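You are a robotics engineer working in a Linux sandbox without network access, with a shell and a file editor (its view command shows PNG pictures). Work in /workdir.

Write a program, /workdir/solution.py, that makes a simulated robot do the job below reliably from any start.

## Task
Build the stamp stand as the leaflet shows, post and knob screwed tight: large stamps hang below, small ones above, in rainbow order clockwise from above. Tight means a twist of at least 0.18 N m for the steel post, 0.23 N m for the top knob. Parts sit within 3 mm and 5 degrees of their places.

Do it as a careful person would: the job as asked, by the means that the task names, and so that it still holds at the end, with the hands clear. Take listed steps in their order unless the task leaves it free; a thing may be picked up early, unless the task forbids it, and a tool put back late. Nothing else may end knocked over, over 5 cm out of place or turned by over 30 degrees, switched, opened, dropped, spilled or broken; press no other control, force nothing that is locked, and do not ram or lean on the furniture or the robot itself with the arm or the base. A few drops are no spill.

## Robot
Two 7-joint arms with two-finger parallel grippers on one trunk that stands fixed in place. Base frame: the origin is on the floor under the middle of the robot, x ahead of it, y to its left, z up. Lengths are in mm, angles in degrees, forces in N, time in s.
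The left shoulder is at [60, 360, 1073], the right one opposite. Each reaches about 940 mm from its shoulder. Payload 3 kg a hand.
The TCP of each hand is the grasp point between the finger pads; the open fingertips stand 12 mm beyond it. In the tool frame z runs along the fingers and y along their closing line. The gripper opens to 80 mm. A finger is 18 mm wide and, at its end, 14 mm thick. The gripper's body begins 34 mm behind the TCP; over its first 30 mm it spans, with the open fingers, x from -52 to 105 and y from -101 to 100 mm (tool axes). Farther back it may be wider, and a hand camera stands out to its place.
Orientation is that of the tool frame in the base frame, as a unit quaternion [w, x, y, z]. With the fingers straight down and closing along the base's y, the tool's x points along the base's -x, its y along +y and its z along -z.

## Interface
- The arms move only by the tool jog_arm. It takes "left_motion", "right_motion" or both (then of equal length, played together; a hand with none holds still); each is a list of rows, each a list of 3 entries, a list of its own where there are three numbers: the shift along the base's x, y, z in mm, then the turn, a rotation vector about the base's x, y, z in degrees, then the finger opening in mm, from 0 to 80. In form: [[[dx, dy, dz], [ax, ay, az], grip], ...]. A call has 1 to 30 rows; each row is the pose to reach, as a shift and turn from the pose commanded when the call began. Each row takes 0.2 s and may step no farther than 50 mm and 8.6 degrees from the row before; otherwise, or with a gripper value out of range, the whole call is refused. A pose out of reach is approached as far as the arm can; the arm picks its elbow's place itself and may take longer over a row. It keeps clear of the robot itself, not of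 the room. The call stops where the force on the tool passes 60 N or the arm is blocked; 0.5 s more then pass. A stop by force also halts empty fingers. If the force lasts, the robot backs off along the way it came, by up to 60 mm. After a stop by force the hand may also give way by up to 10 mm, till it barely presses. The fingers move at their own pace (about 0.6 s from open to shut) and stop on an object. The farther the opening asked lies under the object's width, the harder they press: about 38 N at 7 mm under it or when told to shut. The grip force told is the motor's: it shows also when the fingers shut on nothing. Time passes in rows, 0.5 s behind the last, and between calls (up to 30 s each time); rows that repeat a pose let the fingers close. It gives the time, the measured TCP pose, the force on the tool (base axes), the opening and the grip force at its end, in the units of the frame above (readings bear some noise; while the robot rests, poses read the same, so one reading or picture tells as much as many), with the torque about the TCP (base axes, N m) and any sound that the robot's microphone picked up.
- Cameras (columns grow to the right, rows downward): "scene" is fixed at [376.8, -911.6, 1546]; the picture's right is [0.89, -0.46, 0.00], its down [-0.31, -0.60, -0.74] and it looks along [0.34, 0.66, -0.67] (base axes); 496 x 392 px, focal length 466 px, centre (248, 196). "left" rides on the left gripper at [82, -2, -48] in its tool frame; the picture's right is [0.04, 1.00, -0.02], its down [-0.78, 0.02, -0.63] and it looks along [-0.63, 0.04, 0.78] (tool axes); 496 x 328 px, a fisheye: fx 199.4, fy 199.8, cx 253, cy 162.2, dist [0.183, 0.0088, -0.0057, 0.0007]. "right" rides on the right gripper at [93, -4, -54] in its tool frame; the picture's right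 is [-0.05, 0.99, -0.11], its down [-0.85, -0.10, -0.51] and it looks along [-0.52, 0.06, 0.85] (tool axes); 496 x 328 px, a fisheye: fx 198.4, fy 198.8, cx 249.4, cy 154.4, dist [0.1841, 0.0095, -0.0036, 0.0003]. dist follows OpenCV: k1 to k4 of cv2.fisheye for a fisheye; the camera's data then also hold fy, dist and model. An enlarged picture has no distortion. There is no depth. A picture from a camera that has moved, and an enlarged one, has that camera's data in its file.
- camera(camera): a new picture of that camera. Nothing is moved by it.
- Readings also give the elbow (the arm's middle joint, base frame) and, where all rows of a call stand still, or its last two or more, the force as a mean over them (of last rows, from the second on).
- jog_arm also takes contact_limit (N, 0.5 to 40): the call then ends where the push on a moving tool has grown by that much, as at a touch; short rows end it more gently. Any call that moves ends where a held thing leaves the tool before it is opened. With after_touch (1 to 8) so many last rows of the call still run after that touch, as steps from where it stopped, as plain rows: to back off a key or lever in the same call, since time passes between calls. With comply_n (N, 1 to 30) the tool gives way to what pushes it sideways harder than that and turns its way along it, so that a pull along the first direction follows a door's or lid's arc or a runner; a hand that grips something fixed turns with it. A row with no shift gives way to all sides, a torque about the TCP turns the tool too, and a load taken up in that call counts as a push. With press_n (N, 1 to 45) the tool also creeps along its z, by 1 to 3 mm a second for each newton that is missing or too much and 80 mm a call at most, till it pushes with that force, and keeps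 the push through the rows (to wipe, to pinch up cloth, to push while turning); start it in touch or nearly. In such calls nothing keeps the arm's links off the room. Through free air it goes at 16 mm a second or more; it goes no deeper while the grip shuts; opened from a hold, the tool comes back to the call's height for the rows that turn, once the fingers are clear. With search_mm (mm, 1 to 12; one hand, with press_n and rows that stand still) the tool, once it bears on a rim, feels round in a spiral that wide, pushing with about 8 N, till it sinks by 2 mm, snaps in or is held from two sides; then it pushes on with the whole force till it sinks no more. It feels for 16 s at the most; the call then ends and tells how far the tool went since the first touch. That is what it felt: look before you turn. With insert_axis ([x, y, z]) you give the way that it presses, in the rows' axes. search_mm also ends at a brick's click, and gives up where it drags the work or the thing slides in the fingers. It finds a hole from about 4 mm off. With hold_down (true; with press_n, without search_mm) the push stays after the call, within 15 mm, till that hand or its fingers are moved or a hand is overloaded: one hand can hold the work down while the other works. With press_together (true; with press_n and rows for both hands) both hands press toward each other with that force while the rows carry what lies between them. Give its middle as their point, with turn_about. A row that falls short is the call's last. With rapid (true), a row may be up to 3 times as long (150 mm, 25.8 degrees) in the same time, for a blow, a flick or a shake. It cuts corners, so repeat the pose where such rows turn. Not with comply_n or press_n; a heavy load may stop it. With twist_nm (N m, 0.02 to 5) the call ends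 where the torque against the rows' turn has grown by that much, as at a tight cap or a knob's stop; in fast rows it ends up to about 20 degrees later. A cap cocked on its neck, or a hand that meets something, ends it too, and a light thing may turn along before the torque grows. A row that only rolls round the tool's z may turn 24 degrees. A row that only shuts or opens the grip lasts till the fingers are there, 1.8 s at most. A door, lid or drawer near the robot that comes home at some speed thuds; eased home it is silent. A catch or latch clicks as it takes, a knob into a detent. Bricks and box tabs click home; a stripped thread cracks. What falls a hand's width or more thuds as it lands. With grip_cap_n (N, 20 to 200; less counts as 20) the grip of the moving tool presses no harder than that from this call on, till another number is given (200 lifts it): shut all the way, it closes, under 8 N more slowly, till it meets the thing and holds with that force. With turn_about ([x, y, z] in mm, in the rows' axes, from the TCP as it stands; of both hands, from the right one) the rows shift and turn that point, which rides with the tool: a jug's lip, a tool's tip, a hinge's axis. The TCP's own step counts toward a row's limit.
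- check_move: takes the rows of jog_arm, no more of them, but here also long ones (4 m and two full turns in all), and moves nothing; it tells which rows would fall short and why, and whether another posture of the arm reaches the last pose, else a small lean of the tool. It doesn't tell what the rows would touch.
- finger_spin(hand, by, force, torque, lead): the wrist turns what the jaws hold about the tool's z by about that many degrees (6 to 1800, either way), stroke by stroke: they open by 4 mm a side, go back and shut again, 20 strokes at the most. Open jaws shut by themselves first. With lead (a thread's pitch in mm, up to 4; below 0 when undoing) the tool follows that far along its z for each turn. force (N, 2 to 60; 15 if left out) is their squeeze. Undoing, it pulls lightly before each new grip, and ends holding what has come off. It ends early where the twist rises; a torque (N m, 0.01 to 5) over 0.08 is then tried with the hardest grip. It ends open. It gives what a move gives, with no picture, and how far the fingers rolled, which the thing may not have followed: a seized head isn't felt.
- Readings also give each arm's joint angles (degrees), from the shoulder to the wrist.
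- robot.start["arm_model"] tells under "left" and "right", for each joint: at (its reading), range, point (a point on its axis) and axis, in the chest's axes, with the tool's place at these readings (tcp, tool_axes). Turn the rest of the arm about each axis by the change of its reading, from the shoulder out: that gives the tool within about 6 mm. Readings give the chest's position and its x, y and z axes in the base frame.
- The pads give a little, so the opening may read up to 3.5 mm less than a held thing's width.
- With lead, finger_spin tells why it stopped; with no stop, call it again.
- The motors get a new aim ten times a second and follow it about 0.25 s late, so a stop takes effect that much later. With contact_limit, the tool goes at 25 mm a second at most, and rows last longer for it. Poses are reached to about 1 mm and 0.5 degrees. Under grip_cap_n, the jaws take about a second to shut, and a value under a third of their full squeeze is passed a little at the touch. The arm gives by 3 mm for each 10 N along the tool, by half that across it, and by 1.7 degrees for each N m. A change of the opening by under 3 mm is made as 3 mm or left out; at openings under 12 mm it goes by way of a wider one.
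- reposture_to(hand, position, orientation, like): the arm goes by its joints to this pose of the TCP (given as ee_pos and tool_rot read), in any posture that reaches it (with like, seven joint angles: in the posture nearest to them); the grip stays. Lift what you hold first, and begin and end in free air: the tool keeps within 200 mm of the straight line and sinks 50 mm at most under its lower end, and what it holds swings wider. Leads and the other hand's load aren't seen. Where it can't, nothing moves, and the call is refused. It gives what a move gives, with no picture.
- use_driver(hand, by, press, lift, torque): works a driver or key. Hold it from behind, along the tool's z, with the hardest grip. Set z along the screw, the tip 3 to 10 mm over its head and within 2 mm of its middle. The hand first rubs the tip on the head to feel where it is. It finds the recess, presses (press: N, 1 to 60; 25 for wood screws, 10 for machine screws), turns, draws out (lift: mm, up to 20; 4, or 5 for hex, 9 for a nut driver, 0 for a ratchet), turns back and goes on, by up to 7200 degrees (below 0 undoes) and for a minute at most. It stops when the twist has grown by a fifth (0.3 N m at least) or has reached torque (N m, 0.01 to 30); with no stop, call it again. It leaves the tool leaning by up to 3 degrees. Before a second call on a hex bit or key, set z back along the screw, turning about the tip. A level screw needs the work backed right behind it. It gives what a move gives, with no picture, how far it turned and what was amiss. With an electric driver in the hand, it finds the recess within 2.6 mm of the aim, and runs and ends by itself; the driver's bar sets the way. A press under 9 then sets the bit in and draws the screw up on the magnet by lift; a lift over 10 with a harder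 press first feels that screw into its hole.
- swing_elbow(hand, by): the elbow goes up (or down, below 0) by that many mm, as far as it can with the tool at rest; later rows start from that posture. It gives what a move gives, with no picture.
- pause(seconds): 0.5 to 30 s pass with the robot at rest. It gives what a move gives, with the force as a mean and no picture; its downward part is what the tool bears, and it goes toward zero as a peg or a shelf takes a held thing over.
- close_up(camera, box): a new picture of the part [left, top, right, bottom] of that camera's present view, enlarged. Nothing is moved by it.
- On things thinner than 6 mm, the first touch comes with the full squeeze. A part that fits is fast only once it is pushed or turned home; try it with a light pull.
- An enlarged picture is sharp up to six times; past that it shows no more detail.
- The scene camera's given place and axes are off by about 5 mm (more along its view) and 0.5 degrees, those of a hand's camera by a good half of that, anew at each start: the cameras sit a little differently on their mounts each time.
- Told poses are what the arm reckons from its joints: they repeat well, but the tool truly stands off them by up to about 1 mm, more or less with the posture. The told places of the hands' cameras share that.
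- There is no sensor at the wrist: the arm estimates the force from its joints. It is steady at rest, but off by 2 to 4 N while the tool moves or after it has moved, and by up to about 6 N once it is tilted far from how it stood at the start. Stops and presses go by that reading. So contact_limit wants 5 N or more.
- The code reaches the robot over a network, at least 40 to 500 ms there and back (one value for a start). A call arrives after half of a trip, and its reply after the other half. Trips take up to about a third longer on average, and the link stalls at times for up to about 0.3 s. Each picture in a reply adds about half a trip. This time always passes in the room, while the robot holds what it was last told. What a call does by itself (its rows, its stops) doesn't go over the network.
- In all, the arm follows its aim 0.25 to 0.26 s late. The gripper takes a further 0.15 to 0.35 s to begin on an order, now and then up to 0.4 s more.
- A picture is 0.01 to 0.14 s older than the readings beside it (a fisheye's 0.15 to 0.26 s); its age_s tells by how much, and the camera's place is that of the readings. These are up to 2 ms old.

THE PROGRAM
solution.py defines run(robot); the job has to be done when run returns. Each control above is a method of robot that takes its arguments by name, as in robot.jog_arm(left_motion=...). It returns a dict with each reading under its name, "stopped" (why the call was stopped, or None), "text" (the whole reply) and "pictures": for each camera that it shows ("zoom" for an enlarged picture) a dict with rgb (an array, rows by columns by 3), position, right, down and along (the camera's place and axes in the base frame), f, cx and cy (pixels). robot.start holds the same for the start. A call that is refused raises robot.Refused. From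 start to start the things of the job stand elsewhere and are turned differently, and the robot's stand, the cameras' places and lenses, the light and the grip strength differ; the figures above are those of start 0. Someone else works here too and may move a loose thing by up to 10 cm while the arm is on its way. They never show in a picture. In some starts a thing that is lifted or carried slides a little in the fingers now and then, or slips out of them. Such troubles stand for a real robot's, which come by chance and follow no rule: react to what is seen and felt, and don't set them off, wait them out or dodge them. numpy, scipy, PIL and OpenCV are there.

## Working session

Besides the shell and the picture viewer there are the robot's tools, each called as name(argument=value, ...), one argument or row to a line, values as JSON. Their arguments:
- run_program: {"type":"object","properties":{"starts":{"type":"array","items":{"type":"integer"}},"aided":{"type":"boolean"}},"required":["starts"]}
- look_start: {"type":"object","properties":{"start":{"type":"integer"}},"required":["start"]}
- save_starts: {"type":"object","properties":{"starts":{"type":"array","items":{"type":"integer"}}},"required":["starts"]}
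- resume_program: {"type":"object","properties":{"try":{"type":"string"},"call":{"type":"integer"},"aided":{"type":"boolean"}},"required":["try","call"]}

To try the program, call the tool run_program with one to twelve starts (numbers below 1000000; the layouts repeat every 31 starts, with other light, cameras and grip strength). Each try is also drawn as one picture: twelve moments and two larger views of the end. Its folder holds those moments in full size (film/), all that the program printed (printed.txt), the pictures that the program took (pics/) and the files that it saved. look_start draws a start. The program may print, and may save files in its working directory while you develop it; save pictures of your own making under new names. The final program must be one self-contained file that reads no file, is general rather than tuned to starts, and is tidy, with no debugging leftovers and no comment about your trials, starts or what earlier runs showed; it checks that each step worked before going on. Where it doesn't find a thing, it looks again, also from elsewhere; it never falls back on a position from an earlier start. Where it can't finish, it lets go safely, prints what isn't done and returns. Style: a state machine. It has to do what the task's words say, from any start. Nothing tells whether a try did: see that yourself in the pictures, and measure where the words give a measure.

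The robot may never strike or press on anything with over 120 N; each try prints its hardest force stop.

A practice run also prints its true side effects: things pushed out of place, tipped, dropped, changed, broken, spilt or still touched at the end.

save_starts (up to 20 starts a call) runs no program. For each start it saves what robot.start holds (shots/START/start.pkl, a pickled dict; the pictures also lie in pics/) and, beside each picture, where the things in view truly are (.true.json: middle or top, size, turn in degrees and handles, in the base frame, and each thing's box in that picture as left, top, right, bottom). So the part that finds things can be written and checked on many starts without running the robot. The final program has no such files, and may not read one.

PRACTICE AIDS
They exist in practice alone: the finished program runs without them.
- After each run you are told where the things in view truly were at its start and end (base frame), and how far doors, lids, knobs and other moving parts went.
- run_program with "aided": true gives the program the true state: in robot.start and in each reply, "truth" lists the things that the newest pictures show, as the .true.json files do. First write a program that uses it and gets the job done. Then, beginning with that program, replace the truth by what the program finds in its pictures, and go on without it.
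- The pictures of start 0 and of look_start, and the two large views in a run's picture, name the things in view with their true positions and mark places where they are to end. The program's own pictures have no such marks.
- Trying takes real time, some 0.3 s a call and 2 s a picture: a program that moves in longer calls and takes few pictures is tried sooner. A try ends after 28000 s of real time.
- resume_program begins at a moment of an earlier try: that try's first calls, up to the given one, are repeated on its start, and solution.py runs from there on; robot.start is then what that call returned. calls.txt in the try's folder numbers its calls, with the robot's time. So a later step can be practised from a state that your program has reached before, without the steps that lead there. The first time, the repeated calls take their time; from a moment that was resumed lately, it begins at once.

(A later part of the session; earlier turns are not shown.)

```bash
cd /workdir/dev && cat c_find.py
```

```text
# ---------------------------------------------------------------- finding things

WORK_AREA = ((240.0, 1060.0), (-900.0, 700.0))
LEAFLET_COLUMNS, LEAFLET_ROWS = (-132.0, 0.0, 132.0), (36.0, 64.0, 118.0, 208.0)
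LEAFLET_UPRIGHTS, LEAFLET_RULES = (-196.3, -65.4, 65.4, 196.3), (10.0, 95.7, 181.4, 267.0)
OTHER_SIZE = {"large stamp": "small stamp", "small stamp": "large stamp"}
POOR_FIT, GOOD_FIT, SURE_FIT, CLEAR_FIT = 0.38, 0.5, 0.6, 0.85


def work_grid(step, z):
    x, y = np.meshgrid(*(np.arange(low, high, step) for low, high in WORK_AREA), indexing="ij")
    return np.stack([x, y, np.full_like(x, z)], -1)


def find_desk_height(views):
    """The level at which neighbouring views agree best on what is dark."""
    def discord(z):
        grid, differing, shared = work_grid(6.0, z), 0.0, 1.0
        seen = [(view.shows(pixels), sample(view.stuff["black"], pixels)) for view in views for pixels in [view.project(grid)]]
        for (shown_a, a), (shown_b, b) in zip(seen, seen[1:]):
            differing += abs(a - b)[shown_a & shown_b].sum()
            shared += (shown_a & shown_b).sum()
        return differing / shared

    eye = min(view.T[2, 3] for view in views)
    rough = min(np.arange(eye - 560, eye - 240, 10.0), key=discord)
    return min(rough + np.arange(-8.0, 9.0, 2.0), key=discord)


def find_leaflet(views, foot):
    """The pose of the leaflet's lower edge (x away from the reader), by its grid of pictures."""
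    back, side, yaw = (a.ravel() for a in np.meshgrid(np.arange(60.0, 300, 6), np.arange(-240.0, 241, 10), np.arange(-27.0, 28, 3)))
    away, left = heading(yaw), heading(yaw + 90)
    edge = foot.origin + back[:, None] * away + side[:, None] * left
    slope = away * np.sin(np.radians(LEAFLET_LEAN)) + Z * np.cos(np.radians(LEAFLET_LEAN))
    total, count = np.zeros(len(yaw)), np.full(len(yaw), 6.0)
    for view in views:
        light = cv2.GaussianBlur(view.rgb.min(2), (0, 0), 2.5)
        for column, row in itertools.product(LEAFLET_COLUMNS, LEAFLET_ROWS):
            pixels = view.project(edge + slope * row + left * (column + np.array([0, -52, 52]))[:, None, None])
            ink, *paper = sample(light, pixels)
            shown = view.shows(pixels).all(0)
            total += shown * np.clip(np.minimum(*paper) - ink, -20, 70)
            count += shown
    rating = total / count
    if rating.max() < 20:
        return None
    weights = np.maximum(rating - 0.93 * rating.max(), 0)
    return pose(np.average(edge, 0, weights), turn(Z * np.average(yaw, 0, weights)))


def refine_leaflet(leaflet, views):
    """The leaflet's pose, scaled to its size, by the thin lines between its pictures."""
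    marks = [(0, y, z) for y in LEAFLET_UPRIGHTS for z in np.linspace(LEAFLET_RULES[0], LEAFLET_RULES[-1], 30)]
    marks += [(0, y, z) for z in LEAFLET_RULES for y in np.linspace(LEAFLET_UPRIGHTS[0], LEAFLET_UPRIGHTS[-1], 30)]
    marks = np.array(marks) @ turn(Y * LEAFLET_LEAN).T
    lines = [np.minimum(cv2.morphologyEx(view.rgb.mean(2), cv2.MORPH_BLACKHAT, np.ones((5, 5))), 10) for view in views]
    lines = [cv2.GaussianBlur(image, (0, 0), 1.3) - cv2.GaussianBlur(image, (0, 0), 5.0) for image in lines]

    def changed(change):
        return leaflet @ pose([*change[:2], 0], turn(Z * change[2]) * change[3])

    def blankness(change):
        points = apply(changed(change), marks)
        return -sum(sample(image, pixels)[view.shows(pixels)].sum()
                    for view, image in zip(views, lines) for pixels in [view.project(points)])

    bounds = [(-30, 30), (-25, 25), (-6, 6), (0.9, 1.1)]
    return changed(optimize.differential_evolution(blankness, bounds, popsize=25, seed=0, polish=False).x)


def find_block(post, views):
    """The pose of the wooden block that the post comes on, scaled to its size."""
    def wood_seen(T):
        points = apply(T, BLOCK_TOP)
        return sum(view.tint(view.project(points), WARM)[view.sees(points)].sum() for view in views)

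    return max((pose(post.origin, turn(Z * yaw) * post.scale) for yaw in range(0, 360, 3)), key=wood_seen)


def resting_poses(part, fallen):
    """The ways in which the part can rest on a level z = 0, with its key piece over the origin."""
    if not fallen:
        tilts = [np.eye(3)]
    elif part.kind in PLATES:
        tilts = []
    else:
        (_, foot_radius, _, foot_top), *_ = cylinders = part.cylinders()
        _, key_radius, key_low, key_top = cylinders[KEY_PIECE[part.kind]]
        spans = [key_top - foot_top] if part.colour else [np.inf] + [key_low] * (part.kind == "knob")
        slants = np.degrees(np.arctan2(foot_radius - key_radius, spans))
        tilts = [turn(Z * yaw) @ turn(Y * (90 + slant)) for slant in slants for yaw in range(0, 360, 12)]
        tilts += [turn(Y * 180)] * (part.kind == "knob")
    _, _, low, high = part.cylinders()[KEY_PIECE[part.kind]]
    poses = []
    for R in tilts:
        key = R[:, 2] * (low + high) / 2
        poses.append(pose([-key[0], -key[1], -part.at(pose(rotation=R)).lowest], R))
    return poses


def likeness_at(part, shifts, views):
    """For each shift of the part, how well the views show its materials there and not around it."""
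    total, count = np.zeros(len(shifts)), np.full(len(shifts), 0.3)
    spokes = heading(np.arange(0.0, 360.0, 17.2 if part.kind in PLATES else 36.0))[:, None]
    rings = ((0.85 if part.kind in PLATES else 0.62, 0), (1.08, 5))
    pieces = [piece for piece in part.cylinders() if piece[1] > 0.3 * part.radius and piece[0] != "light"]
    for view in views:
        rating, shown = 0.0, view.sees(part.centre + shifts, 8)
        for material, radius, low, high in pieces:
            middle = part.origin + part.axis * (low + high) / 2 + shifts[shown]
            ray = unit(middle - view.eye)
            side = unit(np.cross(ray, part.axis))
            cosine = abs(ray @ part.axis)[:, None]
            length = (high - low) / 2 * np.sqrt(1 - np.minimum(cosine, 1) ** 2) + radius * cosine
            inside, outside = (
                view.likeness(view.project(middle + spokes[..., :1] * side * (radius * share + more)
                                           + spokes[..., 1:2] * np.cross(ray, side) * (length * share + more)),
                              material, part.hues).mean(0) for share, more in rings)
            rating = rating + (inside - outside) / len(pieces)
        total[shown] += rating
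        count += shown
    return total / count


def rivals(part, others):
    """The other parts that could be mistaken for this one."""
    return [other for other in others if other is not part and (other.colour or not part.colour)]


def candidates(part, views, level, fallen=False, others=(), most=7, variants=1):
    """Likely poses of a part that rests on the given level: so many variants at each of the likeliest spots."""
    material, radius, low, high = part.cylinders()[KEY_PIECE[part.kind]]
    rated, shifts = [], {}
    for T in resting_poses(part, fallen):
        height = round(T[2, 3] + T[2, 2] * (low + high) / 2)
        if height not in shifts:
            grid = work_grid(3.0 + radius / 20, level).reshape(-1, 3)
            keys = grid + Z * height
            votes = sum(view.sees(keys) * (view.likeness(view.project(keys), material, part.hues) - 0.25) for view in views)
            grid = grid[votes > 0]
            for other in rivals(part, others):
                grid = grid[other.distance(grid + Z * height) > 0.5 * min(radius, 12.0)]
            shifts[height] = grid
        if len(shifts[height]):
            rating = likeness_at(part.at(T), shifts[height], views)
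            rated += [(rating[k], shifts[height][k], T) for k in np.argsort(-rating)[:600] if rating[k] > 0.12]
    spots = []
    for _, shift, T in sorted(rated, key=lambda entry: -entry[0]):
        spot = next((spot for spot in spots if norm(shift - spot[0][0]) < 1.2 * radius), None)
        if spot is None:
            spots += [[(shift, T)]] * (len(spots) < most)
        elif len(spot) < variants and all(norm(shift - s) > 0.45 * radius or T[:3, 2] @ U[:3, 2] < 0.94 for s, U in spot):
            spot.append((shift, T))
    return [part.at(shifted(T, shift)) for spot in spots for shift, T in spot]


def turn_to_slots(disc, views):
    """Turns a disc to where its slots show in the views."""
    angles = np.arange(-30.0, 30.0, 1.5)
    spokes = heading(angles[:, None, None] + np.arange(0, 360, 60)[:, None]) * (disc.radius - np.array([[5], [11], [17]]))
    points = apply(disc.T, spokes + Z * PLATE / 2)
    light = sum((view.shows(pixels) * (1 - sample(view.stuff["black"], pixels))).sum((1, 2))
                for view in views for pixels in [view.project(points)])
    disc.T = turned(disc.T, disc.axis * angles[ndimage.gaussian_filter1d(light, 2, mode="wrap").argmax()])


def desk_freedoms(part):
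    """How a resting part may be fitted. A plate is so wide that the hand's small error in height shows on it."""
    may_turn = "disc" in part.kind or not part.upright
    return ON_DESK + (pivot(Z),) * may_turn + (0.15 * slide(Z),) * (part.kind in PLATES)


def fit_resting(part, views, others, reach):
    """Fits a part that rests on a level. A disc that fits badly may have been turned."""
    if fit([part], views, desk_freedoms(part), others, reach) < CLEAR_FIT and "disc" in part.kind:
        second = part.at(part.T)
        turn_to_slots(second, views)
        if fit([second], views, desk_freedoms(part), others) > part.score + 0.03:
            part.T, part.score = second.T, second.score
    return part.score


def fit_loose(part, views, others, reach):
    """Fits a part that rests on the desk. A disc that doesn't fit lying flat may lean on something."""
    fit_resting(part, views, others, reach)
    if "disc" in part.kind and part.score < CLEAR_FIT and all(view.pins_down(part.centre) for view in views):
        leaning = part.at(part.T)
        for span in (14.0, 8.0, 4.0):
            turn_to_slots(leaning, views)
            fit([leaning], views, [way(axis) for way in (slide, pivot) for axis in (X, Y, Z)], others, span)
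        if leaning.score > max(part.score + 0.1, 0.75) and angle_between(leaning.axis, part.axis) > 2.5:
            part.T, part.score = leaning.T, leaning.score
    return part.score


def single_scores(part, views, others):
    """How well the part fits each view by itself."""
    return np.array([fit([part.at(part.T)], [view], desk_freedoms(part), others) if Outline(part, view, others).share > 0.3 else 0.0
                     for view in views])


def witnesses(part, views, others):
    """Fits a part that has been guessed at, and returns the views that bear it out."""
    if fit_loose(part, views, others, 14.0 if part.kind in PLATES else 6.0) < POOR_FIT:
        return []
    spine = np.array([part.origin + part.axis * (low + high) / 2 for _, _, low, high in part.cylinders()])
    if any(other.distance(spine).min() < 2 for other in rivals(part, others)):
        return []
    scores = single_scores(part, views, others)
    if part.kind in OTHER_SIZE and scores.max() >= SURE_FIT:
        twin = part.at(part.T)
        twin.kind = OTHER_SIZE[part.kind]
        if single_scores(twin, views, others)[scores > 0].sum() > scores.sum() + 0.02:
            return []
    return [view for view, score in zip(views, scores) if score >= SURE_FIT]


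def stands_on_wood(part, views):
    ring = part.origin + RING * (part.radius + 9)
    wood = np.concatenate([sample(view.stuff["wood"], view.project(ring))[view.sees(ring)] for view in views])
    return wood.sum() > 0.4 * len(wood)


def sightings(part, views, desk, others, thorough):
    """The places on the desk where the part seems to be, each with a rating. Only a thorough search finds fallen parts."""
    ways = [(desk + BLOCK_HEIGHT * part.scale, False)] * (part.kind == "post") + [(desk, False)] + [(desk, True)] * thorough
    for level, fallen in ways:
        variants = {"knob": (1, 30), "post": (5, 8)}.get(part.kind, (1, 2))[fallen]
        for guess in candidates(part, views, level, fallen, others, variants=variants):
            seen_in = witnesses(guess, views, others)
            two_sided = any(guess.shows_two_sides(a.eye, b.eye) for a, b in itertools.combinations(seen_in, 2))
            if seen_in and (thorough or two_sided or guess.score > 0.8):
                guess.only_seen_from = None if two_sided else seen_in[0].eye
                on_its_level = part.kind != "post" or (level > desk) == stands_on_wood(guess, views)
                rating = guess.score - 0.3 * (len(seen_in) < min(2, len(views))) - 0.15 * (not on_its_level)
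                yield rating - 0.1 * fallen, guess
                if rating > CLEAR_FIT:
                    return


def rough_fit(part, view):
    """The part fitted to one view with its size left free, which needs no calibrated camera."""
    trial = part.at(part.T)
    for reach in (18.0, 10.0, 4.0):
        if "disc" in part.kind:
            turn_to_slots(trial, [view])
        fit([trial], [view], (*desk_freedoms(trial), GROW), reach=reach)
    return trial


def first_sight(kind, scale, views, desk, others):
    """Finds the foot or a disc before the cameras are calibrated."""
    found = []
    for guess in candidates(Part(kind, pose(), scale), views, desk, others=others, most=5):
        trials = [rough_fit(guess, view) for view in views if Outline(guess, view).share > 0.6]
        trials = sorted((trial for trial in trials if abs(trial.scale / scale - 1) < 0.13), key=lambda trial: -trial.score)
        if trials and trials[0].score > GOOD_FIT:
            found.append((np.mean([trial.score for trial in trials[:2]]), trials[0]))
    return max(found, key=lambda entry: entry[0])[1] if found else None


def hue_of(stamp, views, others):
    pixels = [(view, view.project(stamp.point(61.0) + RING * 5)) for view in views if Outline(stamp, view, others).share > 0.2]
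    hues = [hue for view, at in pixels for hue in sample(view.hue, at, nearest=True)[view.tint(at, stamp.hues) > 0.3]]
    return np.median(hues) if hues else stamp.hue


def tell_colours_apart(stamps):
    """Gives the stamps of each size their colours in the order of their hues."""
    for kind in OTHER_SIZE:
        tier = sorted((stamp for stamp in stamps if stamp.kind == kind), key=lambda stamp: RAINBOW.index(stamp.colour))
        seen = sorted(((stamp.hue, stamp.T) for stamp in tier), key=lambda entry: entry[0])
        for stamp, (hue, T) in zip(tier, seen):
            stamp.hue, stamp.T = hue, T


def measure_hold(part, hold, view, others):
    """The pose of a held part in the tool frame, which may have slid or swung since it was gripped."""
    closing = view.tool[:3, 1]
    across = unit(np.cross(closing, Z))
    spin = [pivot((view.tool @ hold)[:3, 2])] * ("disc" in part.kind)
    best, to_beat = hold, GOOD_FIT
    guesses = [(0, 0, 0.04, 2.5, 0.06)] + [(drop, swung, 0.08, 4.0, 0.03) for drop in (0, 6, 12, 18, 24) for swung in (0, 15, -15)]
    for drop, swung, play, reach, lead in guesses:
        trial = part.at(shifted(turned(view.tool @ hold, closing * swung, view.tool[:3, 3]), -drop * Z))
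        if spin:
            turn_to_slots(trial, [view])
        if fit([trial], [view], [slide(Z), slide(closing), play * slide(across), pivot(closing), *spin], others, reach) > to_beat:
            best, to_beat = inverse(view.tool) @ trial.T, trial.score + lead
        if trial.score > CLEAR_FIT:
            break
    return best
```

```bash
cd /workdir/dev && cat d_arm.py e_scene.py
```

```text
# ---------------------------------------------------------------- the arms

DOWN = np.diag([-1.0, 1.0, -1.0])
WRIST_BACK, WRIST_ASIDE, LIMB_LENGTH, LIMB_RADIUS = 207.0, 88.0, 362.0, 60.0
FOREARM_BALLS = ((0, 0), (0, 75), (70, 0), (70, 60), (140, 20), (210, 0), (280, 0))  # from the wrist: toward the elbow, to the left
LEAST_STRETCH, EASY_STRETCH, MOST_STRETCH = 260.0, 695.0, 714.0
ROLL_RANGE = {"left": (-185.0, 95.0), "right": (-95.0, 185.0)}
USUAL_POSTURE = (-38.0, 0.0, 145.0, 0.0, 72.0)
ROW_MM, ROW_DEGREES, MOST_ROWS, FULL_OPENING = 42.0, 8.0, 30, 80.0
WIDE_BOX = (95.0, 0.0, 405.0, 260.0)


class Trouble(Exception):
    """A move or a check didn't go as planned."""


class NoWay(Trouble):
    """A move wasn't made, since there is no clear way within reach."""


class Bump(Trouble):
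    """A move through what should have been free air met something."""


def tool_axes(yaw, tilt=0.0):
    """Fingers down, the camera looking toward `yaw`, the fingertips tilted that way by `tilt`."""
    return turn(Z * yaw) @ turn(-Y * tilt) @ DOWN


def eased(rows, ramp=3):
    """Shares of a way, row by row, that take about `rows` rows at full speed and begin and end gently."""
    if rows <= 0:
        return np.ones(1)
    for count in itertools.count(1):
        k = np.arange(1, count + 1)
        speeds = np.minimum(np.minimum(k, k[::-1]) / ramp, 1)
        if speeds.sum() >= rows:
            return np.cumsum(speeds) / speeds.sum()


class Arm:
    """One arm with its gripper and its camera."""

    def __init__(self, robot, hand, readings):
        self.robot, self.hand, self.readings = robot, hand, readings
        self.side = 1 if hand == "left" else -1
        self.shoulder = np.array(readings["chest position"]) + [60.0, 360.0 * self.side, 0.0]
        self.lens = robot.start["pictures"][hand]
        self.mount = inverse(self.T) @ camera_pose(self.lens)
        self.white = None
        self.opening, self.lost_hold = self.gap, False

    @property
    def T(self):
        w, *vector = self.readings[f"{self.hand}_tool_rot"]
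        return pose(self.readings[f"{self.hand}_ee_pos"], Rotation.from_quat([*vector, w]).as_matrix())

    @property
    def gap(self):
        return self.readings[f"{self.hand}_finger_gap"]

    @property
    def pressed(self):
        """Whether the hand is pushed by more than a part's weight and the reading's own error."""
        return norm(np.array(self.readings[f"{self.hand}_ft_force"])) > 12

    @property
    def twisted(self):
        return abs(self.readings[f"{self.hand}_joint angles"][2]) > 70

    def azimuth(self, point):
        return bearing(point - self.shoulder)

    def attitude(self, T):
        """The tool's lean (a rotation vector) and its yaw, counted the way that the wrist can roll."""
        return swing(-Z, T[:3, 2]), self.azimuth(T[:3, 3]) + self.roll(T)

    def roll(self, T):
        """How far the tool's yaw is from the direction in which the arm reaches out."""
        middle = sum(ROLL_RANGE[self.hand]) / 2
        yaw = np.degrees(np.arctan2(-T[1, 0] - T[0, 1], T[1, 1] - T[0, 0]))
        return middle + wrap(yaw - self.azimuth(T[:3, 3]) - middle)

    def stretch(self, T):
        """The distance from the shoulder to the wrist."""
        flange = T[:3, 3] - WRIST_BACK * T[:3, 2] - self.shoulder
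        along = flange @ T[:3, 2]
        return np.hypot(along, norm(flange - along * T[:3, 2]) - WRIST_ASIDE)

    def forearm(self, T, swivels):
        """The middles of balls that fill the wrist and the forearm, with the elbow swung from the top by each swivel."""
        axis = T[:3, 2]
        flange = T[:3, 3] - WRIST_BACK * axis
        bend = np.sqrt(max(0.0, LIMB_LENGTH ** 2 - self.stretch(T) ** 2 / 4))
        elbow = 0.6 * self.shoulder + 0.4 * flange + bend * heading(swivels)[:, :2] @ [Z, heading(self.azimuth(flange) + 90)]
        aside = unit(elbow - flange - np.outer((elbow - flange) @ axis, axis))
        wrist = flange + WRIST_ASIDE * aside
        return wrist[:, None] + FOREARM_BALLS @ np.stack([unit(elbow - wrist), np.cross(axis, aside)], 1)

    def reaches(self, T, leeway=0.0):
        low, high = ROLL_RANGE[self.hand]
        return low - leeway <= self.roll(T) <= high + leeway and LEAST_STRETCH - leeway < self.stretch(T) < MOST_STRETCH + leeway / 4

    def way(self, start, end, step=ROW_MM, ramp=3):
        """The poses, row by row, of a straight move."""
        (lean, yaw), (end_lean, end_yaw) = self.attitude(start), self.attitude(end)
        shift = end[:3, 3] - start[:3, 3]
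        turning = abs(end_yaw - yaw) + 0.6 * norm(end_lean - lean)
        shares = eased(max(norm(shift) / step, max(turning, 1.2 * norm(end_lean - lean)) / ROW_DEGREES), ramp)
        return [pose(start[:3, 3] + k * shift, turn(lean + k * (end_lean - lean)) @ tool_axes(yaw + k * (end_yaw - yaw)))
                for k in shares]

    def rows(self, start, poses):
        """The poses as rows of a jog. Turns past half a circle go on the way that they began."""
        rows, vector = [], np.zeros(3)
        for T in poses:
            short = turn_vector(T[:3, :3] @ start[:3, :3].T)
            long = short - 360 * unit(short)
            vector = long if norm(long - vector) < norm(short - vector) else short
            rows.append([(T[:3, 3] - start[:3, 3]).tolist(), vector.tolist(), float(min(self.opening, FULL_OPENING))])
        return rows

    def call(self, control, **arguments):
        reply = getattr(self.robot, control)(**arguments)
        self.readings.update(reply)
        return reply

    def play(self, poses, **options):
        """Runs through the poses, one to a row. Returns why the move was stopped, if it was."""
        for first in range(0, len(poses), MOST_ROWS):
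            rows = self.rows(poses[first - 1] if first else self.T, poses[first:first + MOST_ROWS])
            reply = self.call("jog_arm", **{f"{self.hand}_motion": rows}, **options)
            if reply["stopped"]:
                self.lost_hold |= "left the tool" in reply["stopped"]
                return reply["stopped"]
        return None

    def through(self, stations, step=ROW_MM, ramp=2):
        stations = (self.T, *stations)
        return [T for a, b in zip(stations, stations[1:]) for T in self.way(a, b, step, ramp)]

    def can_go(self, *stations):
        """Whether the robot itself finds the way through the stations within reach."""
        poses = self.through(stations)
        poses = poses[::-int(np.ceil(len(poses) / MOST_ROWS))][::-1]
        return "every row is in reach" in self.robot.check_move(**{f"{self.hand}_motion": self.rows(self.T, poses)})["text"]

    def move(self, *stations, step=ROW_MM):
        """Goes through the stations in straight lines, through free air. If it meets something, it draws back."""
        start, goal, poses = self.T, stations[-1], self.through(stations, step)
        stopped = self.play(poses)
        if not (stopped or self.pressed or self.is_at(goal)) and self.is_at(goal, 12.0):
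            stopped = self.play(self.through([goal], step))
        if self.lost_hold and stopped:
            raise Trouble(f"the {self.hand} hand lost its hold")
        if stopped or self.pressed and not self.is_at(goal):
            gaps = [norm((T - self.T)[:3, 3]) for T in poses]
            behind = [T for T, gap in zip(poses[:np.argmin(gaps)], gaps) if gap > 30]
            self.play(self.through([start, *behind][-1:], 10.0))
            raise Bump(f"the {self.hand} arm met something on its way")
        if not self.is_at(goal):
            raise Trouble(f"the {self.hand} arm fell short")

    def creep(self, *stations, step=5.0, limit=10.0):
        """Goes slowly through the stations. Returns whether it was stopped by a touch on the way."""
        stopped = self.play(self.through(stations, step, ramp=1), contact_limit=limit)
        if self.lost_hold:
            raise Trouble(f"the {self.hand} hand lost its hold")
        return bool(stopped)

    def is_at(self, T, tolerance=4.0):
        return norm(self.T[:3, 3] - T[:3, 3]) < tolerance and norm(turn_vector(self.T[:3, :3] @ T[:3, :3].T)) < tolerance

    def unwind(self):
        """Brings the arm back into its usual posture, with the fingers down. It needs free air all round."""
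        position = self.T[:3, 3]
        orientation = np.roll(Rotation.from_matrix(tool_axes(0.0)).as_quat(), 1)
        with contextlib.suppress(self.robot.Refused):
            self.call("reposture_to", hand=self.hand, position=position.tolist(), orientation=orientation.tolist(),
                      like=[float(self.azimuth(position)), *USUAL_POSTURE, float(self.azimuth(position))])

    def grip(self, opening):
        self.opening = opening
        self.play([self.T])
        self.lost_hold = False

    def picture(self, box=WIDE_BOX):
        return self.robot.close_up(camera=self.hand, box=[float(edge) for edge in box])["pictures"]["zoom"]

    def box_around(self, point, radius):
        """The part of the fisheye picture that shows a ball of this radius."""
        centre = apply(inverse(self.T @ self.mount), point)
        across = unit(np.cross(Y, centre))
        rim = centre + radius * np.array([across, -across, np.cross(unit(centre), across), np.cross(across, unit(centre))])
        angle = np.radians(angle_between(rim, Z))[:, None]
        spread = angle * (1 + sum(k * angle ** (2 * n + 2) for n, k in enumerate(self.lens["dist"])))
        pixels = [self.lens["cx"], self.lens["cy"]] + self.lens["f"] * spread * unit(rim[:, :2])
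        size = np.array(self.lens["rgb"].shape[1::-1])
        return np.r_[np.clip(pixels.min(0), 0, size - 60), np.clip(pixels.max(0), 60, size)]

    def look(self, point=None, radius=None):
        """An enlarged view of the ball round a point, or a wide view."""
        self.call("pause", seconds=0.5)
        picture = self.picture() if point is None else self.picture(self.box_around(point, radius))
        if self.white is None:
            self.white = white_of(picture)
        return View(picture, self.T, self.mount, self.gap, self.white)


# ---------------------------------------------------------------- the scene

STEPS = ("large disc", "post", "large stamp", "small disc", "knob", "small stamp")
CARRIER = {
    "large disc": ("foot", SHOULDER), "post": ("large disc", HUB_TOP), "large stamp": ("large disc", PLATE - HEAD_UNDER),
    "small disc": ("post", SHOULDER), "knob": ("small disc", HUB_TOP), "small stamp": ("small disc", PLATE - HEAD_UNDER),
}
STUD_OF = {"large disc": "foot", "post": "foot", "small disc": "post", "knob": "post"}
MONITOR_BEHIND = 215.0
USUAL_STRAY, FARTHEST_STRAY = 100.0, 280.0


def step_of(part):
    return STEPS.index(part.kind)


@functools.lru_cache(maxsize=None)
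def surface_points(kind):
    points = []
    for _, radius, low, high in Part(kind, pose(), 1.0).cylinders():
        for z in np.linspace(low, high, int((high - low) / 16) + 2):
            for r in np.arange(radius, 3.0, -12.0) if z == high else [radius]:
                points.append(heading(np.linspace(0, 360, 6 + int(0.55 * r), endpoint=False)) * r + Z * z)
    return np.concatenate(points)


def move_together(parts, motion):
    for part in parts:
        part.T = motion @ part.T


class Scene:
    """What is known of the desk: the stand so far, the loose parts and those yet to be found."""

    def __init__(self, desk, foot, discs, leaflet):
        self.desk, self.leaflet = desk, leaflet
        self.stand, self.loose = [foot], list(discs)
        self.missing = [Part(kind, foot.T, foot.scale, colour) for kind in OTHER_SIZE for colour in RAINBOW]
        self.missing += [Part(kind, foot.T, foot.scale) for kind in ("post", "knob")]
        self.stand_known = True
        self.area = None
        width, slope = (LEAFLET_WIDTH + 8) * Y, turn(Y * LEAFLET_LEAN) @ Z * (LEAFLET_LENGTH + 4)
        self.fixed = apply(leaflet, np.concatenate([
            sheet_points(-width / 2 - 4 * X, width, slope, 12.0),
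            sheet_points(-width / 2 + 5 * Z, width, X * slope[0], 25.0),
            sheet_points(MONITOR_BEHIND * X - 420 * Y, 760 * Y, 430 * Z, 22.0) / norm(leaflet[:3, 0])]))

    @property
    def foot(self):
        return self.stand[0]

    @property
    def lead(self):
        """The part by which the stand is measured: its uppermost disc, or the bare foot."""
        return self.mounted("small disc") or self.mounted("large disc") or self.foot

    @property
    def known(self):
        return self.stand + self.loose

    @property
    def doubtful(self):
        return [part for part in self.loose if part.only_seen_from is not None]

    @property
    def complete(self):
        return self.stand_known and not self.missing and not self.doubtful

    def mounted(self, kind):
        return next((part for part in self.stand if part.kind == kind), None)

    def put(self, part, group=None):
        """Files the part under the stand, the loose or the missing parts; under none while it is held."""
        for parts in (self.stand, self.loose, self.missing):
            if part in parts and part.kind != "foot":
                parts.remove(part)
        if group is not None and part.kind != "foot":
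            group.append(part)
        self.stand[1:] = sorted(self.stand[1:], key=step_of)

    def mark_out(self, views):
        """Notes the area that the kit lies in, which is sure to be desk, and the post's block with its peg."""
        points = np.concatenate([part.origin + RING * part.radius for part in self.known])
        self.area = cv2.convexHull(np.float32(points[:, :2]))
        for post in (part for part in self.loose if part.kind == "post" and part.lowest > self.desk + 5):
            block = np.concatenate([BLOCK_TOP, BLOCK_TOP - Z * BLOCK_HEIGHT / 2, np.outer([8, 16, 24], Z)])
            self.fixed = np.concatenate([self.fixed, apply(find_block(post, views), block)])

    def obstacles(self, without=()):
        parts = [part for part in self.known if part not in without]
        return np.concatenate([self.fixed] + [apply(part.T, surface_points(part.kind) * part.scale) for part in parts])

    def obstacles_near(self, part, origin, on_stand):
        """What is in the way of the part at this place. On the stand, its own seat isn't."""
        points = self.obstacles([part])
        far = norm((points - origin)[:, :2])
        if on_stand:
            far[far < np.where(self.mounted(CARRIER[part.kind][0]).distance(points) < 1, 45, 20)] = np.inf
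        return points[far < 420]

    def cleared(self, until=None):
        """The scene without its loose parts, and with the stand built up to the turn of the part `until`."""
        future = copy.copy(self)
        future.stand, future.loose = list(self.stand), []
        for part in sorted(self.loose, key=step_of) if until else ():
            if step_of(part) < step_of(until) + bool(until.colour):
                future.stand += [part.at(turned(future.place_of(part), Z * angle, self.foot.origin)) for angle in (0, 30)]
        return future

    def place_of(self, part):
        """The pose in which the part belongs on the stand. A stamp's x axis points out of its slot."""
        kind, height = CARRIER[part.kind]
        carrier = self.mounted(kind)
        if not part.colour:
            yaw = (self.mounted("large disc") or part).yaw
            return pose([*self.mounted(STUD_OF[part.kind]).origin[:2], carrier.point(height)[2]], turn(Z * yaw))
        yaw = carrier.yaw - 60 * RAINBOW.index(part.colour)
        return pose(carrier.point(height) + heading(yaw) * (carrier.radius - SEAT_DEPTH * part.scale), turn(Z * yaw))

    def off_place(self, part):
        """How far the part is shifted from its place, and how far its slots are turned from the lower disc's."""
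        place = self.place_of(part)
        return part.origin - place[:3, 3], wrap(part.yaw - bearing(place[:3, 0]), 60) * (part.kind == "small disc")

    def sits_well(self, part, most_shift, most_angle):
        shift, angle = self.off_place(part)
        return abs(angle) < most_angle and (not part.colour or norm(shift) < most_shift)

    def find_on_stand(self, part, view):
        """Measures a disc on its stud or a stamp in its slot. False if it isn't there."""
        place, others = self.place_of(part), self.known
        for out in (0, 6, 12, 18) if part.colour else (0,):
            trial = part.at(pose(place[:3, 3] + out * place[:3, 0], turn(Z * part.yaw)))
            if not part.colour:
                turn_to_slots(trial, [view])
            fit([trial], [view], desk_freedoms(trial) + (slide(Z),) * (not part.colour), others)
            if trial.score >= GOOD_FIT and abs(trial.origin[2] - place[2, 3]) < 3.5:
                yaw = bearing(place[:3, 0]) + wrap(trial.yaw - bearing(place[:3, 0]), 60)
                part.T = pose(trial.origin, turn(Z * yaw))
                if not part.colour:
                    move_together(set(self.stand) - {part}, pose((part.origin - place[:3, 3]) * [1, 1, 0]))
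                return True
        return False

    def inset(self, point):
        """How far a point lies inside the area that the kit was found in."""
        return 0.0 if self.area is None else cv2.pointPolygonTest(self.area, tuple(point[:2]), True)

    def beyond_kit(self, point):
        return max(0.0, -self.inset(point))

    def is_desk(self, spot, radius):
        return self.inset(spot) > radius - 25

    def free_spots(self, part, room):
        """Places on the desk with this much room all round."""
        spots = work_grid(12.0, self.desk).reshape(-1, 3)
        spots = spots[[self.is_desk(spot, part.radius) for spot in spots]]
        points = self.obstacles([part])
        gaps = cKDTree(points[points[:, 2] < self.desk + 130, :2]).query(spots[:, :2])[0]
        return spots[gaps > room], gaps[gaps > room]

    def check_plates(self, views):
        """Measures the foot and the discs. One that isn't at the same place in two views needs another look."""
        for part in self.known:
            seen_in = witnesses(part, views, self.known)
            part.only_seen_from = None if len(seen_in) > 1 else (seen_in or views)[0].eye
        self.stand_known = self.foot.only_seen_from is None

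    def observe(self, view, held=()):
        """Brings the scene up to date with a view."""
        view.leaflet = self.leaflet
        if all(part.kind != "foot" for part in held):
            self.follow_stand(view, held)
        for part in list(self.loose):
            self.follow_loose(part, view, [*self.known, *held])
        self.look_for_missing([view], held)

    def follow_loose(self, part, view, others):
        """Measures a loose part, if the view shows enough of it."""
        share, doubtful = Outline(part, view, others).share, part in self.doubtful
        if share < 0.3 or view.pixels_per_mm(part.centre) < (0.5 if doubtful else 0.75):
            return
        trial = part.at(part.T)
        score = fit_loose(trial, [view], others, 4.0)
        if doubtful and score >= SURE_FIT and part.kind not in SCREWED and part.shows_two_sides(view.eye, part.only_seen_from):
            part.only_seen_from = None
        if share > (0.35 if part.kind in PLATES else 0.6):
            if score >= GOOD_FIT and view.pins_down(part.centre):
                part.T = trial.T
            elif score < POOR_FIT and (part.missed_from is None or part.shows_two_sides(view.eye, part.missed_from)):
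                part.missed_from = view.eye
                self.put(part, self.missing)

    def look_for_missing(self, views, held=()):
        for view in views:
            view.leaflet = self.leaflet
        for part in list(self.missing):
            may_be_mounted = self.stand_known and part.kind not in SCREWED and self.mounted(CARRIER[part.kind][0])
            if may_be_mounted and self.find_on_stand(part, views[-1]):
                self.put(part, self.stand)
        for thorough in (False, True):
            for sought in [part for part in self.missing if thorough or part.kind not in SCREWED or self.area is None]:
                options = [(rating - self.beyond_kit(guess.centre) / 2000, guess)
                           for rating, guess in sightings(sought, views, self.desk, [*self.known, *held], thorough)
                           if self.beyond_kit(guess.centre) < (FARTHEST_STRAY if thorough else USUAL_STRAY)]
                if options:
                    found = max(options, key=lambda option: option[0])[1]
                    part = self.identify(found, views) if sought.colour else sought
                    part.T, part.only_seen_from = found.T, found.only_seen_from
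                    self.put(part, self.loose)

    def identify(self, stamp, views):
        """Which of the missing stamps this one is, by its hue and by where they were last seen."""
        hue = hue_of(stamp, views, self.known)
        part = min((part for part in self.missing if (part.kind, part.hues) == (stamp.kind, stamp.hues)),
                   key=lambda part: abs(part.hue - hue) - 30 * (norm(part.origin - stamp.origin) < 10))
        if self.area is None:
            part.hue = hue
        return part

    def follow_stand(self, view, held):
        """Measures the stand, and looks for it if it isn't where it was."""
        if self.stand_known:
            shown = [part for part in self.stand[::-1] if part.kind in PLATES and view.pixels_per_mm(part.centre) > 0.75
                     and unit(view.eye - part.origin)[2] > 0.28 and Outline(part, view, [*self.known, *held]).share > 0.3]
            self.stand_known = not shown or any(self.fit_stand(part, part.T, view, held) for part in shown)
        if not self.stand_known:
            lead = self.lead
            guesses = [lead] + candidates(lead, [view], lead.origin[2], others=self.loose, most=3)
            guesses += candidates(self.foot, [view], self.desk, others=self.loose, most=3)
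            places = (self.likeliest_turn(lead, np.r_[guess.origin[:2], lead.origin[2]], view) for guess in guesses)
            self.stand_known = any(self.fit_stand(lead, T, view, held, 12.0) for T in places)

    def fit_stand(self, plate, T, view, held, reach=5.0):
        """Fits one of the stand's plates, beginning at the pose T. Only the uppermost one makes fine corrections."""
        T = shifted(T, Z * (self.desk - self.foot.origin[2]))
        others = [*(part.at(T @ inverse(plate.T) @ part.T) for part in self.stand), *self.loose, *held]
        trial = plate.at(T)
        fit_resting(trial, [view], others, reach)
        if trial.score >= SURE_FIT and (plate is self.lead or norm(trial.origin - plate.origin) > 4):
            move_together(self.stand, trial.T @ inverse(plate.T))
        return trial.score >= SURE_FIT

    def follow_lower_tier(self, view):
        """Measures how the large disc and its stamps are turned against the small disc."""
        tier = [part for part in self.stand if part.kind.startswith("large")]
        trials = [[part.at(turned(part.T, Z * angle, tier[0].origin)) for part in tier] for angle in (0, 7, 14)]
        best = max(trials, key=lambda trial: fit(trial, [view], (*ON_DESK, pivot(Z)), self.known))
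        if best[0].score >= SURE_FIT:
            move_together(tier, best[0].T @ inverse(tier[0].T))

    def likeliest_turn(self, lead, origin, view):
        """The pose of the stand's leading part at this place, turned by its slots and the stamps' colours."""
        trial = lead.at(pose(origin, lead.T[:3, :3]))
        if "disc" in lead.kind:
            turn_to_slots(trial, [view])

        def colours_seen(T):
            heads = [(part.hues, apply(T @ inverse(lead.T), part.point(HEAD_TOP - 5) + RING * 7)) for part in self.stand if part.colour]
            return sum((view.sees(head) & (view.tint(view.project(head), hues) > 0.45)).mean() for hues, head in heads)

        step = max(range(-2, 4), key=lambda step: colours_seen(turned(trial.T, Z * 60 * step)) - 0.15 * np.sqrt(abs(step)))
        return turned(trial.T, Z * 60 * step)
```

```bash
cd /workdir/dev && cat f_plan.py
```

```text
# ---------------------------------------------------------------- planning

HAND_BOXES = (
    ((-22, -103, -60), (22, 103, -33)),
    ((-33, -103, -106), (33, 103, -55)),
    ((-54, -19, -84), (-28, 19, -43)),
    ((25, -20, -104), (80, 20, -66)),
    ((-50, -92, -160), (50, 92, -104)),
    ((-62, -62, -270), (62, 62, -160)),
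)
GRASP_TILTS = {"stamp": (0, 8, 15, 22, 30, 38, 45, -15, -25, -35, -45, -55), "disc": (0, 10, 20, -12, -22, -32, -42),
               "other": (0, 12, 24, 38, 46, 54, -15, -30, -42, -52)}
LYING_TILTS, MAKESHIFT_TILTS, MAKESHIFT_SKEWS = (-48, -43), (-58, -48, -35, -20, 0, 15), (0, 14, -14, 28, -28)
HOVER, LIFT, SLOT_LIFT, LINE_UP_LIFT, STUD_GAP, SPARE_OPENING = 60.0, 40.0, 12.0, 55.0, 18.0, 13.0
ELBOW_SWIVELS = (0, -65, 65)  # the arm picks its elbow's place; the first one must be clear, the others had better be
EASY_COST = 16.0
LEAST_ROOM, SURE_ROOM, AMPLE_ROOM, TRAVEL_ROOM = 2.5, 6.0, 12.0, 16.0

Grasp = collections.namedtuple("Grasp", "cost part arm tilt T width")


def fingertip_depth(tilt):
    return 12 * np.cos(np.radians(tilt)) + 9 * abs(np.sin(np.radians(tilt)))


def grasp_height(part, tilt):
    """How far above its lower end an upright part is gripped."""
    if part.colour:
        return HEAD_UNDER * part.scale + 2.5 + fingertip_depth(tilt)
    if "disc" in part.kind:
        return PLATE * part.scale + 1.8 + fingertip_depth(tilt)
    return KNOB_UNDER * part.scale + 8 if part.kind == "knob" else STUD_TOP * part.scale - 30


def hover_over(T):
    return shifted(T, -HOVER * T[:3, 2])


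def lift_of(part, T):
    """The shift that lifts a part which is gripped with the tool at T."""
    return LIFT * Z if part.upright else -HOVER * T[:3, 2]


def way_to_grip(part, T):
    return [hover_over(T), shifted(T, -T[:3, 2] * HOVER / 3), shifted(T, lift_of(part, T) * 0.8), T]


def slides_freely(part, shift, points):
    """Whether the part can be shifted past the points. Those that it already touches don't count."""
    points = points[(part.distance(points) > 3) & (norm(points - part.centre) < 250)]
    return not any((part.distance(points - share * shift) < 1).any() for share in (0.25, 0.5, 0.75, 1.0))


def cheapest(grasps):
    return sorted((grasp for grasp in grasps if np.isfinite(grasp.cost)), key=lambda grasp: grasp.cost)


class Planner:
    """Chooses grasps and ways that the arms can reach and that keep them clear of everything."""

    def __init__(self, scene, arms, least_room=LEAST_ROOM):
        self.scene, self.arms, self.least_room = scene, arms, least_room
        self.banned, self.blocked = [], None

    def room(self, arm, T, points, opening, held=None):
        """The least distance from the arm, and from what it holds (in the tool frame), to the points."""
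        camera = arm.mount[:3, 3] - 11 * arm.mount[:3, 2]
        boxes = np.array([*HAND_BOXES, (camera - 19, camera + 19), *finger_boxes(min(opening, FULL_OPENING))], float)
        middles, halves = boxes.mean(1), (boxes[:, 1] - boxes[:, 0]) / 2
        lowest = T[2, 3] + middles @ T[2, :3] - halves @ abs(T[2, :3])
        room = min(30.0, lowest[:len(HAND_BOXES) + 1].min() - self.scene.desk)
        local = (points - T[:3, 3]) @ T[:3, :3]
        local = local[(abs(local[:, 0]) < 150) & (abs(local[:, 1]) < 130)]
        near = np.asfortranarray(local[local[:, 2] < 40])
        if len(near):
            room = min(room, np.sqrt((np.maximum(abs(near.T - middles[..., None]) - halves[..., None], 0) ** 2).sum(1).min()))
        if held is not None and len(local):
            room = min(room, held.distance(local).min())
        wrist_height = T[2, 3] - WRIST_BACK * T[2, 2] - 1.3 * WRIST_ASIDE * norm(T[:2, 2])
        tall = points[points[:, 2] > wrist_height - LIMB_RADIUS - 40]
        tall = tall[norm(tall - arm.shoulder) < arm.stretch(T) + 2 * LIMB_RADIUS]
        if len(tall):
            usual, *swung = (cdist(balls, tall).min() - LIMB_RADIUS for balls in arm.forearm(T, ELBOW_SWIVELS))
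            room = min(room, usual, max(min(swung), self.least_room + 0.5))
        return room

    def cost(self, arm, poses, points, opening, held=None):
        """How awkward a run through the poses is; infinite if it can't be done."""
        last = poses[-1]
        if not all(arm.reaches(T) for T in poses) or any(
                arm is other and norm(T[:3, 3] - last[:3, 3]) < 15 and norm(turn_vector(T[:3, :3].T @ last[:3, :3])) < 16
                for other, T in self.banned):
            return np.inf
        room = np.inf
        for T in poses[::-1]:
            room = min(room, self.room(arm, T, points, opening, held))
            if room < self.least_room:
                return np.inf
        return (max(0.0, AMPLE_ROOM - room) + np.interp(arm.stretch(last), (630, EASY_STRETCH, MOST_STRETCH), (0, 4, 9))
                + 0.05 * angle_between(last[:3, 2], -Z) + 0.02 * abs(arm.roll(last)))

    def grasp(self, part, arm, tilt, T, width, points, extra=0.0):
        return Grasp(extra + self.cost(arm, way_to_grip(part, T), points, width + SPARE_OPENING), part, arm, tilt, T, width)

    def grasps(self, part):
        """The grasps with which the part can be stood upright: the best for each arm and each tilt of the tool."""
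        points = self.scene.obstacles_near(part, part.origin, part in self.scene.stand[1:])
        if not part.upright:
            slant = 90 - angle_between(part.axis, Z)
            tilts = [*LYING_TILTS, *np.arange(LYING_TILTS[-1] + 7, LYING_TILTS[-1] + slant + 1, 7)]
            return self.lying_grasps(part, points, GRIP_PIECE[part.kind], tilts, (0,))
        return cheapest(self.upright_grasps(part, points, 0.0))

    def upright_grasps(self, part, points, short):
        """Grasps of a standing part, with the fingers stopping `short` of its axis."""
        tilts = GRASP_TILTS.get(part.kind.split()[-1], GRASP_TILTS["other"]) if slides_freely(part, LIFT * Z, points) else ()
        lean = turn(swing(Z, part.axis))
        for tilt, arm in itertools.product(tilts, self.arms):
            point = part.origin + part.axis * grasp_height(part, tilt)
            if arm.stretch(pose(point, tool_axes(arm.azimuth(point), abs(tilt)))) < MOST_STRETCH + short:
                poses = (pose(point - np.copysign(short, tilt) * heading(yaw), lean @ tool_axes(yaw, tilt))
                         for yaw in arm.azimuth(point) + np.arange(0, 360, 12))
                yield from cheapest(self.grasp(part, arm, tilt, T, part.grip_width, points, short) for T in poses)[:1]

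    def lying_grasps(self, part, points, piece, tilts, skews):
        """Grasps of one piece of a fallen part, or of its two ends, with the tool's yaw off its axis by the skews."""
        _, radius, low, high = (None, part.height / 2, 0.0, part.height) if piece is None else part.cylinders()[piece]
        own = surface_points(part.kind) * part.scale
        around = np.concatenate([points, apply(part.T, own[(own[:, 2] < low - 1) | (own[:, 2] > high + 1)])])
        found = []
        for arm, tilt, skew, gap in itertools.product(self.arms, tilts, skews, (2.0, 7.5)):
            point = part.origin + part.axis * (low + high) / 2
            point[2] = max(point[2], self.scene.desk + gap + fingertip_depth(tilt))
            T = pose(point, tool_axes(bearing(part.axis) + skew, tilt))
            found.append(self.grasp(part, arm, tilt, T, 2 * radius, around, gap + 0.25 * abs(wrap(skew, 180))))
        return [grasp for grasp in cheapest(found) if slides_freely(part, lift_of(part, grasp.T), points)]

    def any_grasps(self, part):
        """The grasps of the part, or else those with which it can at least be laid somewhere else."""
        grasps, points = self.grasps(part), self.scene.obstacles_near(part, part.origin, False)
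        if part.upright:
            return grasps or cheapest(grasp for short in (4.0, 7.5) for grasp in self.upright_grasps(part, points, short))
        skews = [end + skew for end in (0, 180) for skew in MAKESHIFT_SKEWS]
        widest = np.argmax([radius for _, radius, _, _ in part.cylinders()])
        ways = {widest: skews, GRIP_PIECE[part.kind]: skews, None: (90, -90) if part.height < FULL_OPENING - 2 else ()}
        return grasps or cheapest(grasp for piece, skews in ways.items()
                                  for grasp in self.lying_grasps(part, points, piece, MAKESHIFT_TILTS, skews))

    def is_handy(self, part):
        """Whether the part can be gripped as it lies, or where it stands when its turn has come."""
        if part.kind == "foot" or not part.upright:
            return part.upright or bool(self.grasps(part))
        later = Planner(self.scene.cleared(part), self.arms, SURE_ROOM)
        return any(later.upright_grasps(part, later.scene.obstacles_near(part, part.origin, False), 0.0))

    def way_in(self, part, place, hold, spin, on_desk=False):
        """The tool's poses that bring a held part to a place, turned by `spin` about the upright."""
        if on_desk:
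            offsets = [LIFT * Z, 0 * Z]
        elif part.colour:
            out = place[:3, 0] * (SEAT_DEPTH * part.scale + part.radius + 11)
            offsets = [out + LINE_UP_LIFT * Z, out + SLOT_LIFT * Z, SLOT_LIFT * Z, 0 * Z]
        else:
            offsets = [(self.scene.mounted(STUD_OF[part.kind]).point(STUD_TOP)[2] + STUD_GAP - place[2, 3]) * Z, 0 * Z]
        return [shifted(turned(place, Z * spin, part.at(place).centre), offset) @ inverse(hold) for offset in offsets]

    def placings(self, arm, part, hold, place, on_desk=False):
        """The cost and the spin of each way to bring a held part to a place and draw back, the best first."""
        points, options = self.scene.obstacles_near(part, place[:3, 3], not on_desk), []
        opening = (arm.gap if on_desk else part.grip_width) + SPARE_OPENING
        for spin in range(0, 360, 60 if part.kind == "small disc" and not on_desk else 12):
            way = self.way_in(part, place, hold, spin, on_desk)
            cost = self.cost(arm, way, points, opening, part.at(hold))
            if np.isfinite(cost) and np.isinf(self.cost(arm, [hover_over(way[-1])], points, opening)):
                cost = np.inf
            if part.colour and not on_desk:
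                cost += 0.02 * abs(wrap(bearing(way[-1][:3, 0]) - bearing(place[:3, 0])))
            options.append((cost, spin))
        return sorted(options)

    def best_direct(self, grasps, place):
        """The grasp with which one hand best takes a part all the way to a place, and what that costs
        on top of the part's easiest grasp."""
        best = np.inf, None
        for grasp in grasps:
            cost = grasp.cost - grasps[0].cost + 10 * (grasp.tilt != 0 and grasp.part.kind in SCREWED)
            if cost < best[0] - 2:
                cost += self.placings(grasp.arm, grasp.part, inverse(grasp.T) @ grasp.part.T, place)[0][0]
                if cost < best[0]:
                    best = cost, grasp
        return best

    def next_move(self, grasps):
        """How far to turn the stand first, if at all, and the grasp to go on with; None if there is none."""
        def options(angle):
            motion = turned(pose(), -angle * Z, self.scene.foot.origin)
            found = [self.best_direct(choice, motion @ self.scene.place_of(part)) for part, choice in grasps.items()]
            return sorted(found, key=lambda option: option[0])

        now = options(0)
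        if now[0][0] < EASY_COST or not next(iter(grasps)).colour:
            return 0, now[0][1]
        turns = {angle: options(angle) for angle in range(30, 271, 30)}
        angle = min(turns, key=lambda angle: sum(min(cost, 2.5 * EASY_COST) for cost, _ in turns[angle]))
        return (angle, turns[angle][0][1]) if turns[angle][0][0] < now[0][0] - 4 else (0, now[0][1])

    def clearing_move(self, due):
        """A grasp for moving a part to a handier place: one that is due, or else one that is in the way of those."""
        self.blocked = None
        for grasp in cheapest(grasp for part in due for grasp in self.any_grasps(part)):
            return grasp
        options, unhindered = [], Planner(self.scene.cleared(), self.arms)
        for wanted in (grasp for part in due for grasp in unhindered.any_grasps(part)[:12]):
            options.append(([other for other in self.scene.loose if other is not wanted.part and self.hinders(other, wanted)], wanted))
        for others, wanted in sorted(options, key=lambda option: len(option[0])):
            for grasp in cheapest(grasp for other in others for grasp in self.any_grasps(other)):
                self.blocked = wanted
                return grasp
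        return None

    def stand_shift(self, due):
        """A shift of the whole stand over free desk, after which one of the parts can be got at; None if there is none."""
        scene = self.scene
        points, later = scene.obstacles(scene.stand), Planner(copy.copy(scene), self.arms, SURE_ROOM)
        for length, angle in itertools.product((50, 90, 130), range(0, 360, 20)) if scene.mounted("post") else ():
            shift = length * heading(angle)
            later.scene.stand = [part.at(shifted(part.T, shift)) for part in scene.stand]
            if (scene.is_desk(scene.foot.origin + shift, scene.foot.radius) and self.reaches_stand(shift)
                    and all(slides_freely(part, shift * 1.1, points) for part in scene.stand) and later.clearing_move(due)):
                return shift
        return None

    def reaches_stand(self, shift=0 * Z):
        """Whether a hand can work from straight above at the top of the stand, before and after a shift."""
        top = pose(self.scene.foot.point(2 * STUD_TOP), DOWN)
        return any(max(arm.stretch(top), arm.stretch(shifted(top, shift))) < EASY_STRETCH + 10 for arm in self.arms)

    def hinders(self, part, grasp):
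        points = apply(part.T, surface_points(part.kind) * part.scale)
        return any(self.room(grasp.arm, T, points, grasp.width + SPARE_OPENING) < SURE_ROOM for T in way_to_grip(grasp.part, grasp.T))

    def resting_places(self, arm, part, hold):
        """Free places and spins to set a held part down at, the handiest first and upright if it can be."""
        foot = self.scene.foot
        builder = min(self.arms, key=lambda other: norm(foot.origin - other.shoulder))
        for lean in (lean for lean in (0, 12, 20, 90, 97, 108) if angle_between(hold[:3, 2], -Z) < lean + 65):
            spots, gaps = self.scene.free_spots(part, part.height / 2 + 22 if lean > 45 else part.radius + 12)
            far = norm((spots - builder.shoulder)[:, :2]) - (740 if part is foot else 690)
            way = norm((spots - part.centre)[:, :2])
            cramped = part.radius + 55 + lean / 2 - gaps
            near_edge = np.array([70 - self.scene.inset(spot) for spot in spots])
            rating = way + 300 * (way < 35) + [6, 4, 3] @ np.maximum([far, cramped, near_edge], 0)
            resting = part.at(pose(rotation=turn(unit(swing(hold[:3, 2], -Z)) @ hold[:3, :3] * -lean)))
            tried = []
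            for spot in spots[np.argsort(rating)]:
                if len(tried) < 60 and norm(spot - arm.shoulder) < 950 and all(norm(spot - other) > 30 for other in tried):
                    tried.append(spot)
                    place = shifted(resting.T, spot - [*resting.centre[:2], resting.lowest])
                    options = self.placings(arm, part, hold, place, on_desk=True)
                    yield from ((place, spin) for cost, spin in options[:None if lean > 45 else 1] if cost < EASY_COST + 4)

    def resting_place(self, arm, part, hold):
        """The first resting place where the part will be handy and in nobody's way, or else the first of all."""
        first = None
        for place, spin in self.resting_places(arm, part, hold):
            there = part.at(self.way_in(part, place, hold, spin, on_desk=True)[-1] @ hold)
            if not (self.blocked and self.hinders(there, self.blocked)) and self.is_handy(there):
                return place, spin
            first = first or (place, spin)
        if first is None:
            raise Trouble(f"there is no place to set the {part} down")
        return first

    def route(self, arm, goal, held=None):
        """The stations of a clear way to the goal, as low over the desk as there is one; None if there is none."""
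        points, start = self.scene.obstacles(), arm.T

        def room_at(T):
            over_desk = np.inf if held is None else held.at(T @ held.T).lowest - self.scene.desk
            return min(over_desk, self.room(arm, T, points, max(arm.gap, arm.opening), held))

        ends = [(T, room_at(T) - 1) for T in (start, goal)]

        def lack(*stations):
            """The share of the wanted room that is missing on the way. Less is wanted near a cramped end."""
            worst = 0.0
            for T in (T for a, b in zip(stations, stations[1:]) for T in arm.way(a, b, step=15.0, ramp=1)):
                wanted = min(TRAVEL_ROOM, *(room + 0.15 * max(0.0, norm(T[:3, 3] - end[:3, 3]) - 40
                                            + 2 * norm(turn_vector(T[:3, :3].T @ end[:3, :3]))) for end, room in ends))
                worst = max(worst, (wanted - room_at(T)) / max(wanted, 1.0))
                if worst > 0.6 or not arm.reaches(T, 8.0):
                    return np.inf
            return worst

        def raised(T, height, back=0.0):
            T = shifted(T, Z * (height - T[2, 3]))
            return shifted(T, -heading(arm.azimuth(T[:3, 3])) * max(back, 1.1 * (arm.stretch(T) - EASY_STRETCH)))

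        def step_aside(T):
            steps = [T, hover_over(T)] + [shifted(T, 30 * heading(a) + 20 * Z) for a in range(0, 360, 45)]
            best = min(steps, key=lambda step: lack(T, step, raised(step, step[2, 3] + 120)))
            return [] if best is T else [best]

        if lack(start, goal) == 0:
            return [goal]
        leaving, coming = [start, *step_aside(start)], [*step_aside(goal), goal]
        best = lack(start, goal), [goal]
        for rise, back in itertools.product(range(0, 330, 30), (0.0, 70.0)):
            height = max(leaving[-1][2, 3], coming[0][2, 3]) + rise
            stations = [*leaving[1:], raised(leaving[-1], height, back), raised(coming[0], height, back), *coming]
            best = min(best, (lack(start, *stations), stations), key=lambda option: round(option[0], 1))
            if best[0] < 0.05:
                break
        return best[1] if np.isfinite(best[0]) else None
```

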